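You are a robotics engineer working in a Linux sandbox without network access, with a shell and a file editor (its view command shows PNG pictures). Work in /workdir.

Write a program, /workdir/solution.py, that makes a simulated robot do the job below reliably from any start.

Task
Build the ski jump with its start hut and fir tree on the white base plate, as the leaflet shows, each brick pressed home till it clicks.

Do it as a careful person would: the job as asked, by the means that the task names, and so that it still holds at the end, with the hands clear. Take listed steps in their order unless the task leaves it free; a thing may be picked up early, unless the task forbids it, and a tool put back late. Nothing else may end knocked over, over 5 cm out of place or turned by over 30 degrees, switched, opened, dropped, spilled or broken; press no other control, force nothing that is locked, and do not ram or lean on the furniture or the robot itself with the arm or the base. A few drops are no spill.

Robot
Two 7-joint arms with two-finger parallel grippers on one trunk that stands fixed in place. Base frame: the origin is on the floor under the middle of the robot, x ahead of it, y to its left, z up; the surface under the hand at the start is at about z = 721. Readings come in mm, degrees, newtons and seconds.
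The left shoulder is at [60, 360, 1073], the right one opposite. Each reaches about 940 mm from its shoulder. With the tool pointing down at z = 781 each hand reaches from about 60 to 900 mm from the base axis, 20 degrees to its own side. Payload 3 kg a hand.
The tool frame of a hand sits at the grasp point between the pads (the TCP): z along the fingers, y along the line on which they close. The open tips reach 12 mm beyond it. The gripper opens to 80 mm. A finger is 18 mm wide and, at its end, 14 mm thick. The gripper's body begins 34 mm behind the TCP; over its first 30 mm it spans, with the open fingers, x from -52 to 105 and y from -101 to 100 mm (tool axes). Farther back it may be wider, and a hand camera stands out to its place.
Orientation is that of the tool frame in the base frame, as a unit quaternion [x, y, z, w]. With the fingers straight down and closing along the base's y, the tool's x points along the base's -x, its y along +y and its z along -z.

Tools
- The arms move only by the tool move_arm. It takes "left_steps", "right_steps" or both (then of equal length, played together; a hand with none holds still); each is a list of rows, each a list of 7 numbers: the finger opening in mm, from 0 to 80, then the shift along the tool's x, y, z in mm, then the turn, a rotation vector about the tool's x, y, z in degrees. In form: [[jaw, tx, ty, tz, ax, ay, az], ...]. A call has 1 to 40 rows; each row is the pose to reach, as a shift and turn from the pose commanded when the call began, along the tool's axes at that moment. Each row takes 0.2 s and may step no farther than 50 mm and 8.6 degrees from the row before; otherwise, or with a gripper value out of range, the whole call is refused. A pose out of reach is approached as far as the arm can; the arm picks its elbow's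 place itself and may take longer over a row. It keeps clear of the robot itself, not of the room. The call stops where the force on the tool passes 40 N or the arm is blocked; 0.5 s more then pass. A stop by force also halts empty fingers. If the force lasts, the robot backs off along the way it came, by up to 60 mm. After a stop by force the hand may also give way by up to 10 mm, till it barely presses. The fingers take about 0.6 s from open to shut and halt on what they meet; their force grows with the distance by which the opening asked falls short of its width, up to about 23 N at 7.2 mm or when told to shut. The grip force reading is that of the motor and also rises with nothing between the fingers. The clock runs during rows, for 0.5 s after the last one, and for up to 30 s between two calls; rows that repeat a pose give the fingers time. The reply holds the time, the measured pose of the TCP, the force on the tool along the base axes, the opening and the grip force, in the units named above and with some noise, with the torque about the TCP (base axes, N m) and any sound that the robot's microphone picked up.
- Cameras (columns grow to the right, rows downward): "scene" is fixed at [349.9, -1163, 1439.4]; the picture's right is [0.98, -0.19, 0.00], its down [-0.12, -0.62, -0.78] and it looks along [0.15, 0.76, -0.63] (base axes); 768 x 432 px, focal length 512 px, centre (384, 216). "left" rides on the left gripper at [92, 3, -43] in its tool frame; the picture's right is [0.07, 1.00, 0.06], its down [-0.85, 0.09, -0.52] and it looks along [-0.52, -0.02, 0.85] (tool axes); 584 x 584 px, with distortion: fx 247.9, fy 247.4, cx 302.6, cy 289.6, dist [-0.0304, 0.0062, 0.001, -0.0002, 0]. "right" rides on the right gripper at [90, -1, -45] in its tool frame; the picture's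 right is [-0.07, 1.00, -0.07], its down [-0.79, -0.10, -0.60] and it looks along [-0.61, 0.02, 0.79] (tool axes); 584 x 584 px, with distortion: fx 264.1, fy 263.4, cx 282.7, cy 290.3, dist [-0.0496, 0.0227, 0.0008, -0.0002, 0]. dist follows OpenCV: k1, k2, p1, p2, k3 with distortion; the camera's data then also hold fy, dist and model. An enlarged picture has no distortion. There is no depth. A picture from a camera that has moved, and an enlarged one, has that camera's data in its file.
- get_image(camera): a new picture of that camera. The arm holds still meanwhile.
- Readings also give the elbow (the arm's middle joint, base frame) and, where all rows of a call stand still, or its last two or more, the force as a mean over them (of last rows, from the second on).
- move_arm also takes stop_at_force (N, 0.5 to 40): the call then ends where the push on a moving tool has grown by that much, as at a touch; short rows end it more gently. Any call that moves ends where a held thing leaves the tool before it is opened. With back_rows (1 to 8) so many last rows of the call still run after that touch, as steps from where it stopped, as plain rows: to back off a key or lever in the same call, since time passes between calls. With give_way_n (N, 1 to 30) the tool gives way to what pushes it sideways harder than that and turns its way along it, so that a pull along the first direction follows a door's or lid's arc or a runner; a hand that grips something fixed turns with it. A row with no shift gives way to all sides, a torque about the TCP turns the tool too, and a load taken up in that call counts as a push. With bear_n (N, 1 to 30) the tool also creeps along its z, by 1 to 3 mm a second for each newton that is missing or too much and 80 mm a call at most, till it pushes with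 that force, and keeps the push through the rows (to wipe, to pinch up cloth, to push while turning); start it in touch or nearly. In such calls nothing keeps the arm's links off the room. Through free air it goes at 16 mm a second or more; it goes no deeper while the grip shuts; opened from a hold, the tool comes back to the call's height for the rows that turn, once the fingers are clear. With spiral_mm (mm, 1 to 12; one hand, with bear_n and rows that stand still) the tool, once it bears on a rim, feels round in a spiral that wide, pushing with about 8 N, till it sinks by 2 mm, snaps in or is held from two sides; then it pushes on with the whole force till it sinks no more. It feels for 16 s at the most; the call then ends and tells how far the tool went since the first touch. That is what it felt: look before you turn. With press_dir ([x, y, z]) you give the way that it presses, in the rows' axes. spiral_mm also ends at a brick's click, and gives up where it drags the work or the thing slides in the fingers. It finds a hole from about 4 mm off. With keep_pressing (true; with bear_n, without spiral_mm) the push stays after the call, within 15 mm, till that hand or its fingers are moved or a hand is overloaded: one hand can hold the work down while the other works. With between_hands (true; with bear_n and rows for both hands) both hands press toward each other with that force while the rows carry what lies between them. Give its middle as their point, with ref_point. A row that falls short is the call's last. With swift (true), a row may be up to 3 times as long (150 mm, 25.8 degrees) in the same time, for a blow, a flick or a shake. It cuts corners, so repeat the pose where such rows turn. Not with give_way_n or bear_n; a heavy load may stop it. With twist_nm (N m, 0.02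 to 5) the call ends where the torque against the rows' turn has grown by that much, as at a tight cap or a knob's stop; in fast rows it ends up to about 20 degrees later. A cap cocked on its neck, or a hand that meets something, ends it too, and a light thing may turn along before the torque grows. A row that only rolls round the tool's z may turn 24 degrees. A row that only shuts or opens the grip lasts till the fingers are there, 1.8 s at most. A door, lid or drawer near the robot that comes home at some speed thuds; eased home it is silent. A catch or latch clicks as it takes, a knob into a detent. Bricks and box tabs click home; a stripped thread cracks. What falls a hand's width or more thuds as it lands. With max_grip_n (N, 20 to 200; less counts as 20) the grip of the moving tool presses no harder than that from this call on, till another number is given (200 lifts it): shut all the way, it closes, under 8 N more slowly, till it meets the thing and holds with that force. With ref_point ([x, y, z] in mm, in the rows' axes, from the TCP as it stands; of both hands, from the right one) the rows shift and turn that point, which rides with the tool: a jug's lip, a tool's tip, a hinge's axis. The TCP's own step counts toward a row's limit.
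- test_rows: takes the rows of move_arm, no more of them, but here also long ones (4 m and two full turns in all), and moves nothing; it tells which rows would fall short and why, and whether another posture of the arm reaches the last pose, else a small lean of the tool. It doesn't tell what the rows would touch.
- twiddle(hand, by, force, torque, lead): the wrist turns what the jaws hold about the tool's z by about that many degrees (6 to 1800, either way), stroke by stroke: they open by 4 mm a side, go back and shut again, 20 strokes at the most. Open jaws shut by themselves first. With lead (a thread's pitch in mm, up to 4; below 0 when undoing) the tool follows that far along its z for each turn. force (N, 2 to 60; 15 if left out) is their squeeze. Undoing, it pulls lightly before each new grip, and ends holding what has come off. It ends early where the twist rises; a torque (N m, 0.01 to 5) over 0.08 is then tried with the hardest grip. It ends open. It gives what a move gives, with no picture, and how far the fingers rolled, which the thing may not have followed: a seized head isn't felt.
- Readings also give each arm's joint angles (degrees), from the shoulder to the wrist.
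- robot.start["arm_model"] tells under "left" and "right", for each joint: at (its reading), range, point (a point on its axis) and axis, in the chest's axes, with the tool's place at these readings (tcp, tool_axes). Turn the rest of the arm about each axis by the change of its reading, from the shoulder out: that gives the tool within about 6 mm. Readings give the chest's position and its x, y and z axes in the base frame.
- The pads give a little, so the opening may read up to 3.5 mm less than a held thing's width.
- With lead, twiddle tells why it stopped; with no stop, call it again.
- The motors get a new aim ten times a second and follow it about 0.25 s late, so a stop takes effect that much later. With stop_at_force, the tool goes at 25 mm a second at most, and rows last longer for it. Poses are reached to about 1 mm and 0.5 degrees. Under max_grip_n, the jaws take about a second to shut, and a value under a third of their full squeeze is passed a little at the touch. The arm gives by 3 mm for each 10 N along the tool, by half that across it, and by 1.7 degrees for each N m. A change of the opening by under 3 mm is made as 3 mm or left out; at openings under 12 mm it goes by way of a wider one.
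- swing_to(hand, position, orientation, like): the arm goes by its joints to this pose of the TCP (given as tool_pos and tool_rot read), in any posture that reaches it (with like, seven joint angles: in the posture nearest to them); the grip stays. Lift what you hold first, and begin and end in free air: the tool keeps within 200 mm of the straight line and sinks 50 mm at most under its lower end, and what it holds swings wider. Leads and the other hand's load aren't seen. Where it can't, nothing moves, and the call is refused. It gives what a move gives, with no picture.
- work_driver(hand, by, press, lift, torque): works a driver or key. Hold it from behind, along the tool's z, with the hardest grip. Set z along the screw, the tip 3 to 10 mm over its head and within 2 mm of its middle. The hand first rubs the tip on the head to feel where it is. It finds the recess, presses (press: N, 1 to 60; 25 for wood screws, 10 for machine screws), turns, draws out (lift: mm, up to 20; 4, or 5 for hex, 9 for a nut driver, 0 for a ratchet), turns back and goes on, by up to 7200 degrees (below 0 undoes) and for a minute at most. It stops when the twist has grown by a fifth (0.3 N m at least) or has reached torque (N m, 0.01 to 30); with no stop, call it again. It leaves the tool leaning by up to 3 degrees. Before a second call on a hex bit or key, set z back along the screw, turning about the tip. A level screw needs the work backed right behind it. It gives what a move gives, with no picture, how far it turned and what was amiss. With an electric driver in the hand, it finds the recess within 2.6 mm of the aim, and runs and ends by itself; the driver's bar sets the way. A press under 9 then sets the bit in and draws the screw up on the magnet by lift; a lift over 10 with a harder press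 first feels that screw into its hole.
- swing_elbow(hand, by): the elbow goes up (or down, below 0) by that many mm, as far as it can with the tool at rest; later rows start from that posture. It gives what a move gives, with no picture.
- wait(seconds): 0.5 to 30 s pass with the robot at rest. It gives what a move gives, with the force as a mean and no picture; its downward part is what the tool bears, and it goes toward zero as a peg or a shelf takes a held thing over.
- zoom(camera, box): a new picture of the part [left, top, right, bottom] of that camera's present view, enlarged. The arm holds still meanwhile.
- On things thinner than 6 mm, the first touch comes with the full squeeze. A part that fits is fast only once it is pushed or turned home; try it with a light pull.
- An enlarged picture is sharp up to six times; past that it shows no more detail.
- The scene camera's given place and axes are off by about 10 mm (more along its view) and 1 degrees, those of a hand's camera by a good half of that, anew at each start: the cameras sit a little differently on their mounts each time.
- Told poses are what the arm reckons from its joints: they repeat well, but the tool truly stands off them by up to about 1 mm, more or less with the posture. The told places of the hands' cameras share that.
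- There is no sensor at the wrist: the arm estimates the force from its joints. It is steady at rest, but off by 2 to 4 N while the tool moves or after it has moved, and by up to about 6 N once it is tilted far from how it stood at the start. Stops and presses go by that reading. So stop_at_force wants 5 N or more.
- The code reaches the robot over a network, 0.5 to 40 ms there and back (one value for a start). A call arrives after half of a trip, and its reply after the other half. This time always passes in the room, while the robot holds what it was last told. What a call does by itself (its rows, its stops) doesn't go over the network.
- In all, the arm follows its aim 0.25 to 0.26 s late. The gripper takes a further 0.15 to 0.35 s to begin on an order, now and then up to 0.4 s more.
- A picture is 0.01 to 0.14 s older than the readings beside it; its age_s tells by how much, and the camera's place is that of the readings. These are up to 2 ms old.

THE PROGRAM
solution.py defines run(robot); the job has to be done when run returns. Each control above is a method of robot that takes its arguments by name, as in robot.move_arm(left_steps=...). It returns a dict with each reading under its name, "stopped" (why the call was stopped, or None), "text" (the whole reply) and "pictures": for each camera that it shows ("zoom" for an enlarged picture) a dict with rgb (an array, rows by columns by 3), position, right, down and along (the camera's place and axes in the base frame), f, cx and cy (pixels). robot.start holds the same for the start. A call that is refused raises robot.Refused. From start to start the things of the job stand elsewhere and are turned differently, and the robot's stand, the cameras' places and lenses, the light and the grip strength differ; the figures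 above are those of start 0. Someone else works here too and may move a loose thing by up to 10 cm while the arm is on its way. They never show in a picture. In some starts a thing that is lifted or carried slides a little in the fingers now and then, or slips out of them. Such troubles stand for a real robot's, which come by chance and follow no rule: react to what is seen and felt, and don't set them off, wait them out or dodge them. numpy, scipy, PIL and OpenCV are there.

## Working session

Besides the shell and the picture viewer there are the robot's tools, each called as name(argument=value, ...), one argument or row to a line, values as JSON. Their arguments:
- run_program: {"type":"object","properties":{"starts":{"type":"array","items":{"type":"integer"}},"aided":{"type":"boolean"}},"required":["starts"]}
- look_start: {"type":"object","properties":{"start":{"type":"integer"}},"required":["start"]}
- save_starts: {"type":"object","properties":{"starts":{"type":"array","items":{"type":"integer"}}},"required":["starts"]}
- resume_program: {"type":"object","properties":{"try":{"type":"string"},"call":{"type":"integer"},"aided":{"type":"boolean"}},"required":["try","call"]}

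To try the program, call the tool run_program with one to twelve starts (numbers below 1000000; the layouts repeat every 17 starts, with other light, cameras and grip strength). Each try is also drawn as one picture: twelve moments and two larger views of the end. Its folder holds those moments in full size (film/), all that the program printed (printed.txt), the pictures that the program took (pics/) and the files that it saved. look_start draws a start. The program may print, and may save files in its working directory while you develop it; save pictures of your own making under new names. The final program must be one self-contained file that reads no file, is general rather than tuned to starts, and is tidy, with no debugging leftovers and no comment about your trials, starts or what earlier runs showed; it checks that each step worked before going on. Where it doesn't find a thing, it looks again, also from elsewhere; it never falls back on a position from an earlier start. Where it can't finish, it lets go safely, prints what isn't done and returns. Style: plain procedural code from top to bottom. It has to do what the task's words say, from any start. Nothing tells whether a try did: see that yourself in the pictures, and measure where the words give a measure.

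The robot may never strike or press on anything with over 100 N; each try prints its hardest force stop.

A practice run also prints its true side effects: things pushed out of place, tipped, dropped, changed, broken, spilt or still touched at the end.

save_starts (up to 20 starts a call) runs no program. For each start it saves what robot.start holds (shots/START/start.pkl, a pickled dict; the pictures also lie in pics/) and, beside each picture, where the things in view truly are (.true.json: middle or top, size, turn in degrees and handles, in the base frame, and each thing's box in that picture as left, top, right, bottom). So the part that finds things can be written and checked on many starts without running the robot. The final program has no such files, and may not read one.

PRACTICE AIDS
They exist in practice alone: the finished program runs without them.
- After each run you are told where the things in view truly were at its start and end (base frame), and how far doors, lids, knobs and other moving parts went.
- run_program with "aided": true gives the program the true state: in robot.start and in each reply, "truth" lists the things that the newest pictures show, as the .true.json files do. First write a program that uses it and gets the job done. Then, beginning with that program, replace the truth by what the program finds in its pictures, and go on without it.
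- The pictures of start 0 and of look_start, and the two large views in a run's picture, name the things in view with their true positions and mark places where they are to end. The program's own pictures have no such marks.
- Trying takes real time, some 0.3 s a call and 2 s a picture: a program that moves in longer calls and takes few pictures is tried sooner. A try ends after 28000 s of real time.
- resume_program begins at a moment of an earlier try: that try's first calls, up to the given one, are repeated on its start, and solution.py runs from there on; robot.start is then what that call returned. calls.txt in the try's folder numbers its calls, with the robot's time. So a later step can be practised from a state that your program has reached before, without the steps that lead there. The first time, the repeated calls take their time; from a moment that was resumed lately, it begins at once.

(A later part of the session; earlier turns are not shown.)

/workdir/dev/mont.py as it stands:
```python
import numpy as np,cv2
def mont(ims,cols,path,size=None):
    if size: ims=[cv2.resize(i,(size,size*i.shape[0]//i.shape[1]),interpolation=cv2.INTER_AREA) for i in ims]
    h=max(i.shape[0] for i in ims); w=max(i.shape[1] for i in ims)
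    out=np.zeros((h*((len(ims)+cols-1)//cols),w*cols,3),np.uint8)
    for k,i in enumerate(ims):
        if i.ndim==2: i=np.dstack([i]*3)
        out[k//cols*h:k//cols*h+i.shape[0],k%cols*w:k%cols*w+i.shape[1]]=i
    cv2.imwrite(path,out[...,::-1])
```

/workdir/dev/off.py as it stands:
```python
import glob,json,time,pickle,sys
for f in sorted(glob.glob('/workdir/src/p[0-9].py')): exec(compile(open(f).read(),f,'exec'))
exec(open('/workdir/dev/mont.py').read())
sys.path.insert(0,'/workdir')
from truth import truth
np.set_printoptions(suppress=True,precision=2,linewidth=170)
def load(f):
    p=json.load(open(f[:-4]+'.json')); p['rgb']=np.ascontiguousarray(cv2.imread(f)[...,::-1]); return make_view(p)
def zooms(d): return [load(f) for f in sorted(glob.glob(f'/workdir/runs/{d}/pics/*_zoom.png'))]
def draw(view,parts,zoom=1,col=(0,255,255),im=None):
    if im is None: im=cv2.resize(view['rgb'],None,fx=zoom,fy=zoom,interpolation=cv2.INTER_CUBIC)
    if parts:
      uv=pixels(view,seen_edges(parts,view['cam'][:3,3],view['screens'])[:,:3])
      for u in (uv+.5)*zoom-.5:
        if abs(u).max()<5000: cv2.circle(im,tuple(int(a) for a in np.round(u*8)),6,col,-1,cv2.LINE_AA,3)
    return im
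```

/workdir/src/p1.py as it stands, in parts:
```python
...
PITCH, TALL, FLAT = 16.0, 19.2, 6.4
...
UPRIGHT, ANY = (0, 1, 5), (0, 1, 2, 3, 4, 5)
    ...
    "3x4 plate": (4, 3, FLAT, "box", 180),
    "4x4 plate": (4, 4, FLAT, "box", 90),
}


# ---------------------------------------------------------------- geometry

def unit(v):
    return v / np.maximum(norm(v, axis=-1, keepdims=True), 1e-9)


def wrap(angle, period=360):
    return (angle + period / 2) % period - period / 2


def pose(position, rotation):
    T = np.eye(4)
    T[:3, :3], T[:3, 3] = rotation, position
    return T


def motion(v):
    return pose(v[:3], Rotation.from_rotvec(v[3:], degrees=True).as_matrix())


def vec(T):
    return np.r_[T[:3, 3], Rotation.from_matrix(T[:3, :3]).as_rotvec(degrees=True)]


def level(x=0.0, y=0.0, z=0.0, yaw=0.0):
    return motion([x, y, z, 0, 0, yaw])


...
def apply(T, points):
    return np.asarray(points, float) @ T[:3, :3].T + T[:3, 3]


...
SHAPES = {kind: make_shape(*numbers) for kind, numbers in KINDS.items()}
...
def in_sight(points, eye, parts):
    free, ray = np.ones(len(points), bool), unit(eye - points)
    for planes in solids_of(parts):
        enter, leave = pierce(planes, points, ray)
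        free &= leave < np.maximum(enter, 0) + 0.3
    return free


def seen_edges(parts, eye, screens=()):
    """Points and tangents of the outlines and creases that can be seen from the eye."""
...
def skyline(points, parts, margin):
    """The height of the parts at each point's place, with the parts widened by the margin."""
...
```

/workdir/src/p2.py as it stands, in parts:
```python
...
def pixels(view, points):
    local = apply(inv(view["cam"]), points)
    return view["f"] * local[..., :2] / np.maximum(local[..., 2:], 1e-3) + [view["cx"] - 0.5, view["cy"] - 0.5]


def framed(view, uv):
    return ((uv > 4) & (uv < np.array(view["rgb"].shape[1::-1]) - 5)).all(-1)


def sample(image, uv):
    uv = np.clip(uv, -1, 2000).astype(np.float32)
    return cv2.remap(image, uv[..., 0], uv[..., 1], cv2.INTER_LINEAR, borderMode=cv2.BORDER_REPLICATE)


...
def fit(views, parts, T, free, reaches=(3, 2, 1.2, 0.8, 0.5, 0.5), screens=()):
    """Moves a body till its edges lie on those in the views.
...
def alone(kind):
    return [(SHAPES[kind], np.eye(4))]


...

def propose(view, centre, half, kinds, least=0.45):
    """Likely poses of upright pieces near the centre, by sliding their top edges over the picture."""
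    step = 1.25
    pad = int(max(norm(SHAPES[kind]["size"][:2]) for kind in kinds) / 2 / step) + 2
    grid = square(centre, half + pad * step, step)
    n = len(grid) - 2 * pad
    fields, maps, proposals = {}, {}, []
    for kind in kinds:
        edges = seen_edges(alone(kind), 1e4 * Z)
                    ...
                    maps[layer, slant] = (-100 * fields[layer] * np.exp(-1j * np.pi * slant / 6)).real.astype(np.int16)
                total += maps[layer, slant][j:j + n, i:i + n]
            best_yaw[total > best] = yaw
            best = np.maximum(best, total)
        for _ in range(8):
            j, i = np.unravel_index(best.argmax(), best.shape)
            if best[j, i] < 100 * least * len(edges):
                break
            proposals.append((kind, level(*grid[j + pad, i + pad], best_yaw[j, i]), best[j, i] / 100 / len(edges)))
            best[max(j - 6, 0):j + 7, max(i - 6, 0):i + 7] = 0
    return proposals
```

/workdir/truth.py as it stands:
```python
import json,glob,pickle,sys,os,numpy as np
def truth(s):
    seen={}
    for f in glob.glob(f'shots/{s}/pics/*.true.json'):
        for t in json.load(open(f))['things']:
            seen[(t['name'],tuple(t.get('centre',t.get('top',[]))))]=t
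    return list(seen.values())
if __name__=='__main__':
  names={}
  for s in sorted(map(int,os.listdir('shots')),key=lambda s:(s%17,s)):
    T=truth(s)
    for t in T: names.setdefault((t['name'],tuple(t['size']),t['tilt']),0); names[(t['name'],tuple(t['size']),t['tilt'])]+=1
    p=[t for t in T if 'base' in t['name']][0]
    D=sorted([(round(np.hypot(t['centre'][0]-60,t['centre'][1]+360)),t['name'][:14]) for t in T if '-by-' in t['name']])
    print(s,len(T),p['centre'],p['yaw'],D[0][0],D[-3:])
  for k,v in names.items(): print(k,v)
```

View /workdir/pics/m.png

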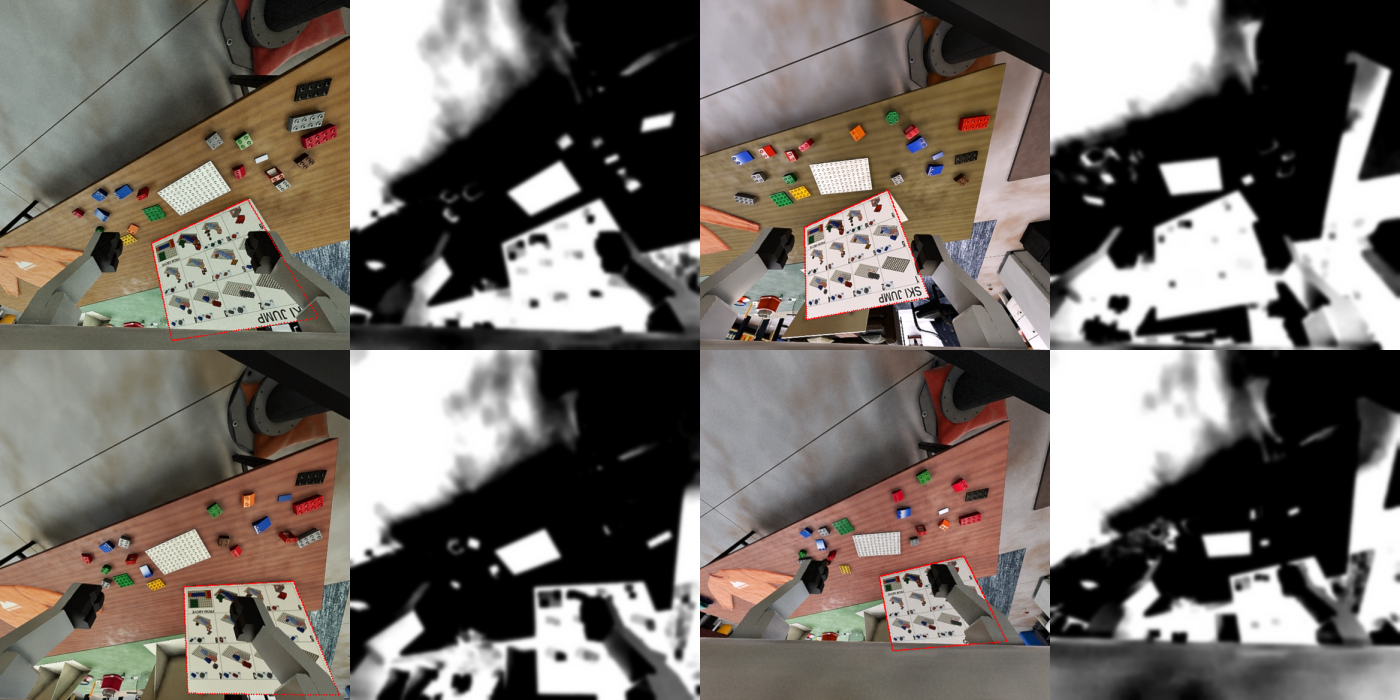

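```bash
cd /workdir && cat >> src/p2.py <<'EOF'

def colour_of(view, kind, T):
    """A piece's median colour in the view."""
    shape = SHAPES[kind]
    inner = apply(T, 0.8 * shape["edges"][:, :3] + 0.1 * shape["size"] * Z)
    uv = pixels(view, inner)
    return np.median(sample(view["rgb"], uv[None])[0], axis=0)


def overlap(part, other):
    """Whether two (shape, pose) claim the same place, seen from above."""
    return any((skyline(apply(T, 0.9 * shape["edges"][::4, :3]), [rival], -2) > T[2, 3] + 2).mean() > 0.05
               for (shape, T), rival in ((part, other), (other, part)))


def detect(view, centre, half, kinds):
    """The upright pieces near the centre; of rival readings, the one that explains most edges counts."""
    found, pieces = [], []
    for kind, T, _ in propose(view, centre, half, kinds, 0.35):
        T, score, n = fit([view], alone(kind), T, UPRIGHT, (2, 1.2, 0.8, 0.6))
        if score > 0.5 and n > 0.85 * len(seen_edges([(SHAPES[kind], T)], view["cam"][:3, 3])):
            found.append(dict(kind=kind, T=T, score=score, weight=n * (score - 0.42), rgb=colour_of(view, kind, T)))
    for piece in sorted(found, key=lambda p: -p["weight"]):
        if not any(overlap(*parts_of([piece, other])) for other in pieces):
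            pieces.append(piece)
    return pieces


def parts_of(pieces):
    return [(SHAPES[piece["kind"]], piece["T"]) for piece in pieces]

EOF
cat > dev/t4.py <<'EOF'
exec(open('/workdir/dev/off.py').read())
CAL=pickle.load(open('dev/cal.pkl','rb'))
import colorsys
for s in (1,2,3,8):
    V=zooms(f'012_start{s}'); x=CAL[s]; TR=truth(s); L=[]
    for v in V[9:]+V[3:9]:
        v['cam']=v['told']@motion(x[:6]); v['screens']=[(SHAPES['base plate'],level(*x[6:])@level(z=1))]
        ray=v['cam'][:3,:3]@[(292-v['cx'])/v['f'],(292-v['cy'])/v['f'],1]; c=v['cam'][:3,3]+ray*(x[8]-v['cam'][2,3])/ray[2]
        for p in detect(v,c,170,list(KINDS)):
            m=[l for l in L if l[0]['kind']==p['kind'] and norm(l[0]['T'][:3,3]-p['T'][:3,3])<6]
            if m: m[0].append(p)
            else: L.append([p])
    print(s,len(L))
    for l in sorted(L,key=lambda l:l[0]['kind']):
        t=[t['name'].split()[0] for t in TR if norm(t['centre'][:2]-l[0]['T'][:2,3])<6]
        if l[0]['kind'] in('2x2 brick','2x2 slope') or not t:
            f=lambda p:(lambda h:f"{wrap(h[0]*360):.0f}/{h[1]:.2f}/{h[2]:.0f}")(colorsys.rgb_to_hsv(*p['rgb']))
            print(' ',t,l[0]['kind'],round(max(p['score'] for p in l),2),' '.join(f(p) for p in l[:4]))
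EOF
python dev/t4.py
```

```text
1 33
  ['brown'] 2x2 brick 0.82 20/0.53/78 18/0.58/72 37/0.25/122
  ['grey'] 2x2 brick 0.82 120/0.06/127 95/0.07/120 100/0.06/122
  [] 2x2 brick 0.84 126/0.51/142 123/0.71/86 122/0.65/82
  ['grey'] 2x2 brick 0.77 136/0.07/112 141/0.07/118 101/0.09/84
  [] 2x2 brick 0.56 89/0.07/196
  ['red'] 2x2 slope 0.83 -6/0.84/172 -6/0.90/153 -3/0.86/145
  ['red'] 2x2 slope 0.54 3/0.92/87
  ['orange'] 2x2 slope 0.79 20/0.80/191 20/0.81/203
  [] 2x2 slope 0.85 -2/0.39/186 -5/0.82/170
  [] 2x3 slope 0.58 94/0.07/192
  [] 2x3 slope 0.74 122/0.82/66
  [] 2x4 plate 0.71 138/0.65/106
  [] 3x4 plate 0.74 136/0.73/96
  [] 4x4 plate 0.92 136/0.69/112 136/0.71/111 140/0.40/138 138/0.67/126
  [] round brick 0.51 97/0.06/226
  [] round brick 0.74 124/0.62/94 128/0.34/125
  [] round brick 0.5 48/0.83/182
  [] tile 0.57 -140/0.70/174
  [] tile 0.56 77/0.14/97
  [] tile 0.53 6/0.96/98
  [] tile 0.54 32/0.57/69
  [] tile 0.53 144/0.33/118
  [] tile 0.59 -6/0.97/74
2 33
  ['brown'] 2x2 brick 0.7 25/0.63/84
  ['grey'] 2x2 brick 0.81 -13/0.04/120 -25/0.04/142 9/0.08/80
  [] 2x2 brick 0.86 138/0.50/114 137/0.78/116
  [] 2x2 brick 0.51 13/0.06/246
  ['grey'] 2x2 brick 0.78 -80/0.03/152 -72/0.04/140
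  [] 2x2 brick 0.7 -72/0.04/130
  [] 2x2 slope 0.6 -136/0.83/178
  ['brown'] 2x2 slope 0.59 24/0.65/89
  ['orange'] 2x2 slope 0.77 25/0.98/215 25/0.81/223 24/0.99/231
  ['red'] 2x2 slope 0.83 5/0.97/195 5/0.98/213
  [] 2x2 slope 0.83 4/0.93/204 4/0.77/228
  [] 2x2 slope 0.56 -134/0.55/206
  [] 2x3 slope 0.54 58/0.54/54
  [] 3x4 plate 0.76 139/0.70/120
  [] 4x4 plate 0.89 139/0.60/169 138/0.76/134 138/0.86/122
  [] round brick 0.84 136/0.69/113 136/0.83/96
  [] tile 0.53 32/0.14/125
  [] tile 0.52 -129/0.83/64
  [] tile 0.58 39/0.70/220
  [] tile 0.58 44/0.70/220
  [] tile 0.54 40/0.57/210
  [] tile 0.51 39/0.62/224
3 28
  ['brown'] 2x2 brick 0.75 19/0.55/82 21/0.69/70 18/0.75/52 19/0.77/43
  [] 2x2 brick 0.68 74/0.06/102
  [] 2x2 brick 0.87 127/0.73/100 126/0.58/132
  ['grey'] 2x2 brick 0.79 87/0.06/142 90/0.05/143
  [] 2x2 brick 0.53 60/0.09/215
  [] 2x2 brick 0.51 57/0.10/203
  ['grey'] 2x2 brick 0.77 84/0.06/116 90/0.06/150
  ['orange'] 2x2 slope 0.75 25/0.83/206 20/0.84/224
  ['red'] 2x2 slope 0.86 -1/0.88/158 -0/0.87/183 -1/0.84/178
  [] 2x2 slope 0.8 -1/0.84/199 -2/0.86/205
  [] 2x3 slope 0.58 63/0.09/214
  [] 3x4 plate 0.73 128/0.55/128
  [] 4x4 plate 0.9 130/0.77/119 130/0.75/120
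  [] round brick 0.8 125/0.53/114 126/0.71/106
  [] tile 0.69 -131/0.83/47
  [] tile 0.64 3/0.97/92
  [] tile 0.52 -13/0.74/80
  [] tile 0.53 39/0.83/104
8 33
  [] 2x2 brick 0.86 124/0.77/115 124/0.55/148
  ['grey'] 2x2 brick 0.85 -45/0.02/112 -129/0.02/145 30/0.03/69
  [] 2x2 brick 0.52 25/0.03/195
  ['grey'] 2x2 brick 0.78 -135/0.04/168 -142/0.03/144
  ['brown'] 2x2 brick 0.82 10/0.22/126 12/0.66/66 15/0.79/62 8/0.55/64
  [] 2x2 slope 0.77 -9/0.95/211 -10/0.95/233
  ['orange'] 2x2 slope 0.77 16/0.91/226 15/0.91/211 14/0.88/239
  ['red'] 2x2 slope 0.76 -9/0.95/217
  [] 2x3 slope 0.56 23/0.24/131
  [] 3x4 plate 0.79 138/0.64/107
  [] 3x4 plate 0.5 40/0.82/154
  [] 4x4 plate 0.66 141/0.46/127 138/0.76/88
  [] round brick 0.8 129/0.41/128 125/0.69/94
  [] tile 0.54 -3/0.87/173
  [] tile 0.7 2/0.94/96
  [] tile 0.66 30/0.11/165
  [] tile 0.53 -130/0.72/56
  [] tile 0.54 8/0.49/86
  [] tile 0.66 -2/0.95/85
  [] tile 0.73 3/0.79/118
  [] tile 0.63 41/0.84/143
  [] tile 0.52 140/0.75/84
```

```bash
cd /workdir && python - <<'EOF'
s=open('src/p2.py').read()
i=s.index('def colour_of'); s=s[:i]+'''def parts_of(pieces):
    return [(SHAPES[piece["kind"]], piece["T"]) for piece in pieces]


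def shell(piece, grow):
    """Points on the piece's edges, moved outward by so much."""
    shape = SHAPES[piece["kind"]]
    return apply(piece["T"], shape["edges"][::2, :3] * (1 + [2, 2, 0] / shape["size"] * grow))


def on_show(view, piece, others):
    """Whether the piece lies well inside the picture, and little of it is hidden."""
    free = in_sight(shell(piece, -2), view["cam"][:3, 3], parts_of(others) + view["screens"])
    return framed(view, pixels(view, shell(piece, 5))).all() and free.mean() > 0.75


def overlap(piece, other):
    return any((skyline(shell(a, -1), parts_of([b]), -1) > a["T"][2, 3] + 2).mean() > 0.05
               for a, b in ((piece, other), (other, piece)))


def tint_of(view, piece):
    """The piece's hue and saturation, as the angle and length of a complex number, and its brightness."""
    rgb = np.median(sample(view["rgb"], pixels(view, shell(piece, -2))[None]), axis=1)
    hue, saturation, value = cv2.cvtColor(rgb[None].astype(np.float32) / 255, cv2.COLOR_RGB2HSV)[0, 0]
    return saturation * value / max(value, 0.25) * np.exp(1j * np.radians(hue))


def colour_gap(tint, colour):
    """How badly a tint suits a colour; glare pales a colour, but leaves its hue."""
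    if colour not in HUES:
        return abs(tint)
    along = tint * np.exp(-1j * np.radians(HUES[colour]))
    return abs(along - max(along.real, 0.4))


def detect(view, centre, half, wanted):
    """Upright pieces of the wanted (colour, kind); of rival readings, that which explains most edges counts."""
    found, pieces = [], []
    for kind, T in propose(view, centre, half, sorted({kind for _, kind in wanted})):
        T, score, n = fit([view], alone(kind), T, UPRIGHT, (2, 1.2, 0.8, 0.6))
        share = n / len(seen_edges([(SHAPES[kind], T)], view["cam"][:3, 3]))
        if score > 0.52 and share > 0.4:
            found.append(dict(kind=kind, T=T, weight=share * len(SHAPES[kind]["edges"]) * (score - 0.42)))
            found[-1]["score"] = score  #D
    for piece in sorted(found, key=lambda p: -p["weight"]):
        piece["tint"] = tint_of(view, piece)
        gap = min(colour_gap(piece["tint"], colour) for colour, kind in wanted if kind == piece["kind"])
        if gap < (0.25 if piece["kind"] == "tile" else 0.5) and not any(overlap(piece, p) for p in pieces):
            pieces.append(piece)
    return [piece for k, piece in enumerate(pieces) if on_show(view, piece, pieces[:k])]

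'''
s=s.replace(", best[j, i] / 100 / len(edges)))","))").replace("def propose(view, centre, half, kinds, least=0.45)","def propose(view, centre, half, kinds, least=0.35)")
s=s.replace(", and its brightness.",".")
open('src/p2.py','w').write(s)
s=open('src/p1.py').read()
s=s.replace('''    "4x4 plate": (4, 4, FLAT, "box", 90),
}
''','''    "4x4 plate": (4, 4, FLAT, "box", 90),
}
HUES = {"red": -3, "brown": 18, "orange": 22, "yellow": 45, "green": 130, "blue": 222}

# The leaflet's order: colour, kind, middle (in studs from the plate's left and front edge),
# height over the plate (in plates) and turn.
STEPS = [
    ("grey", "2x4 brick", 2, 2, 0, 0),
    ("grey", "2x2 brick", 5, 2, 0, 0),
    ("red", "2x4 brick", 2, 2, 3, 0),
    ("blue", "2x3 slope", 7.5, 2, 0, 0),
    ("grey", "2x2 brick", 1, 2, 6, 0),
    ("blue", "2x3 slope", 5.5, 2, 3, 0),
    ("blue", "tile", 9.5, 2, 0, 90),
    ("blue", "2x3 slope", 3.5, 2, 6, 0),
    ("yellow", "3x4 plate", 1.5, 2, 9, 90),
    ("orange", "2x2 slope", 11, 2, 0, 180),
    ("red", "window", 1, 3.5, 10, 0),
    ("red", "window", 1, 0.5, 10, 0),
    ("brown", "2x2 brick", 9, 6, 0, 0),
    ("black", "2x4 plate", 1, 2, 16, 90),
    ("red", "2x2 slope", 1, 3, 17, 90),
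    ("red", "2x2 slope", 1, 1, 17, -90),
    ("green", "4x4 plate", 9, 6, 3, 0),
    ("green", "2x2 brick", 9, 6, 4, 0),
    ("green", "round brick", 9, 6, 7, 0),
]
''')
open('src/p1.py','w').write(s)
EOF
sed -i 's/detect(v,c,170,list(KINDS))/detect(v,c,200,[a[:2] for a in STEPS])/' dev/t4.py
python - <<'EOF'
s=open('/workdir/dev/t4.py').read()
i=s.index("        if l[0]['kind'] in")
s=s[:i]+"""        if not t: print(' ',l[0]['kind'],l[0]['T'][:2,3].round(),len(l),round(max(p['score'] for p in l),2),round(np.angle(l[0]['tint'],1)),round(abs(l[0]['tint']),2))
"""
open('/workdir/dev/t4.py','w').write(s)
EOF
python dev/t4.py
```

```text
1 21
  2x2 slope [ 815. -653.] 2 0.85 -4 0.45
  4x4 plate [ 754. -386.] 3 0.92 137 0.67
  round brick [ 438. -206.] 2 0.66 122 0.7
  round brick [ 891. -579.] 2 0.74 122 0.62
2 23
  2x2 brick [ 672. -566.] 2 0.86 138 0.41
  2x2 slope [ 582. -567.] 2 0.83 5 0.95
  4x4 plate [ 791. -597.] 1 0.79 138 0.72
  round brick [ 380. -314.] 2 0.84 134 0.69
  tile [ 441. -220.] 1 0.59 -134 0.8
3 25
  2x2 brick [ 463. -266.] 1 0.69 125 0.77
  2x2 slope [ 791. -614.] 2 0.8 -1 0.84
  2x4 plate [ 878. -459.] 1 0.6 129 0.49
  4x4 plate [ 866. -470.] 1 0.82 129 0.74
  round brick [462.  35.] 1 0.59 73 0.07
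  round brick [ 463. -265.] 2 0.69 126 0.73
  round brick [ 818. -539.] 2 0.8 124 0.53
  tile [ 807. -157.] 1 0.69 -131 0.62
8 24
  2x2 brick [ 397. -250.] 1 0.78 126 0.54
  2x2 brick [ 632. -447.] 1 0.53 138 0.62
  2x2 slope [ 387. -133.] 2 0.77 -9 0.96
  4x4 plate [ 657. -452.] 1 0.66 136 0.72
  round brick [ 397. -250.] 1 0.62 123 0.77
  round brick [ 857. -607.] 2 0.8 130 0.45
  tile [ 917. -152.] 1 0.58 -133 0.79
  window [ 809. -470.] 1 0.53 1 0.85
```

```bash
cd /workdir && python - <<'EOF'
import pickle,numpy as np
from scipy.spatial.transform import Rotation as R
for s in (0,1,2,3,4,5,6,7,11,20,25,30):
    d=pickle.load(open(f'shots/{s}/start.pkl','rb')); p=d['pictures']['right']
    Rm=R.from_quat(d['right_tool_rot']).as_matrix()
    print(s,d['chest position'],d['left_tool_pos'],d['right_tool_pos'],((np.array(p['position'])-d['right_tool_pos'])@Rm).round(),(np.array(p['along'])@Rm).round(2),p['f'],p['rgb'].shape[:2])
EOF
grep -rh "stopped" runs/*/printed.txt | cut -c1-600 | sed 's/.*g=[0-9.]* //' | sort | uniq | head -8; grep -h "fall short" runs/*/printed.txt | cut -c1-400 | head -3
```

```text
0 [0.0, -0.3, 1072.9] [649.1, -17.3, 1007.4] [370.7, -391.9, 1049.8] [ 90.  -1. -45.] [-0.61  0.02  0.79] 264.1 (584, 584)
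1 [-0.0, -0.1, 1073.1] [482.7, -46.8, 1022.8] [405.4, -398.2, 981.1] [ 91.   1. -42.] [-0.55 -0.05  0.83] 294.5 (584, 584)
2 [0.0, 0.2, 1072.9] [483.7, -40.3, 1010.3] [441.0, -542.6, 991.7] [ 84.   4. -43.] [-0.51  0.02  0.86] 227.9 (584, 584)
3 [0.1, 0.1, 1073.0] [409.3, -37.7, 1055.0] [455.1, -494.2, 963.3] [ 89.   3. -45.] [-0.5   0.01  0.87] 276.8 (584, 584)
4 [-0.1, -0.1, 1073.1] [485.3, -13.2, 961.8] [338.0, -395.2, 1060.3] [ 83.   2. -41.] [-0.55 -0.02  0.83] 223.1 (584, 584)
5 [-0.2, 0.0, 1073.1] [660.5, -28.4, 965.4] [386.0, -437.4, 983.8] [ 88.  -1. -43.] [-0.63  0.03  0.78] 250.8 (584, 584)
6 [-0.1, -0.1, 1073.0] [616.5, -17.7, 1044.0] [418.7, -536.2, 996.2] [ 90.  -5. -43.] [-0.54  0.02  0.84] 254.8 (584, 584)
7 [-0.1, 0.1, 1072.9] [537.0, 39.7, 1057.6] [484.6, -491.1, 959.6] [ 96.  -7. -47.] [-0.51 -0.04  0.86] 258.6 (584, 584)
11 [0.0, -0.1, 1072.8] [479.8, -71.1, 987.0] [444.4, -503.7, 989.0] [ 84.   3. -41.] [-0.62  0.04  0.79] 244.5 (584, 584)
20 [-0.1, -0.1, 1073.0] [651.9, 42.3, 993.7] [456.7, -391.5, 1049.0] [ 92.   5. -46.] [-0.61  0.01  0.79] 209.0 (584, 584)
25 [0.0, 0.0, 1073.1] [646.8, 0.4, 970.4] [401.0, -392.1, 984.2] [ 90.  -5. -44.] [-0.61  0.04  0.79] 254.2 (584, 584)
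30 [-0.0, -0.0, 1073.1] [560.1, -62.8, 959.1] [456.1, -528.6, 1017.3] [ 92.   5. -42.] [-0.49 -0.04  0.87] 269.2 (584, 584)
-20 right hand would fall short: row 20, 21, 22, 23, 24, 25, 26, 27, 28 (row 20: the arm is stretched; short by 3.0 mm and 0.0 degrees; no clear posture reaches the last pose from here) ['stopped', 'text', 'right hand would fall short', 'truth', 'pictures']
-30 right hand would fall short: row 24, 25, 26, 27, 28 (row 24: the arm is stretched; short by 5.0 mm and 0.0 degrees; no clear posture reaches the last pose from here) ['stopped', 'text', 'right hand would fall short', 'truth', 'pictures']
-40 right hand would fall short: row 26, 27, 28 (row 26: the arm is stretched; short by 5.0 mm and 0.0 degrees; no clear posture reaches the last pose from here) ['stopped', 'text', 'right hand would fall short', 'truth', 'pictures']
-50 right hand would fall short: row 26, 27, 28 (row 26: joint 2 at its end (1 is at the shoulder); short by 4.0 mm and 0.0 degrees; no clear posture reaches the last pose from here) ['stopped', 'text', 'right hand would fall short', 'truth', 'pictures']
0 right hand would fall short: row 9, 10, 11, 12, 13, 14, 15, 16, 17, 18, 19, 20, 21, 22, 23, 24, 25, 26, 27, 28 (row 9: the arm is stretched; short by 5.0 mm and 0.0 degrees; no clear posture reaches the last pose from here) ['stopped', 'text', 'right hand would fall short', 'truth', 'pictures']
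["stopped in row 14 (right hand): the force on the tool changed by as much as was asked; the commanded pose now lies on the row's line, as far along as the tool got"]
['stops so far: 1, the hardest at 86 N', 'stopped in row 1 (right hand): the force on the tool passed its limit at 86 N (the readings are from after the stop); the commanded pose is now the measured one']
['stops so far: 2, the hardest at 86 N', 'stopped in row 3 (right hand): the force on the tool passed its limit at 65 N (the readings are from after the stop); the commanded pose is now the measured one']
0 right hand would fall short: row 9, 10, 11, 12, 13, 14, 15, 16, 17, 18, 19, 20, 21, 22, 23, 24, 25, 26, 27, 28 (row 9: the arm is stretched; short by 5.0 mm and 0.0 degrees; no clear posture reaches the last pose from here) ['stopped', 'text', 'right hand would fall short', 'truth', 'pictures']
-20 right hand would fall short: row 20, 21, 22, 23, 24, 25, 26, 27, 28 (row 20: the arm is stretched; short by 3.0 mm and 0.0 degrees; no clear posture reaches the last pose from here) ['stopped', 'text', 'right hand would fall short', 'truth', 'pictures']
-30 right hand would fall short: row 24, 25, 26, 27, 28 (row 24: the arm is stretched; short by 5.0 mm and 0.0 degrees; no clear posture reaches the last pose from here) ['stopped', 'text', 'right hand would fall short', 'truth', 'pictures']
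```

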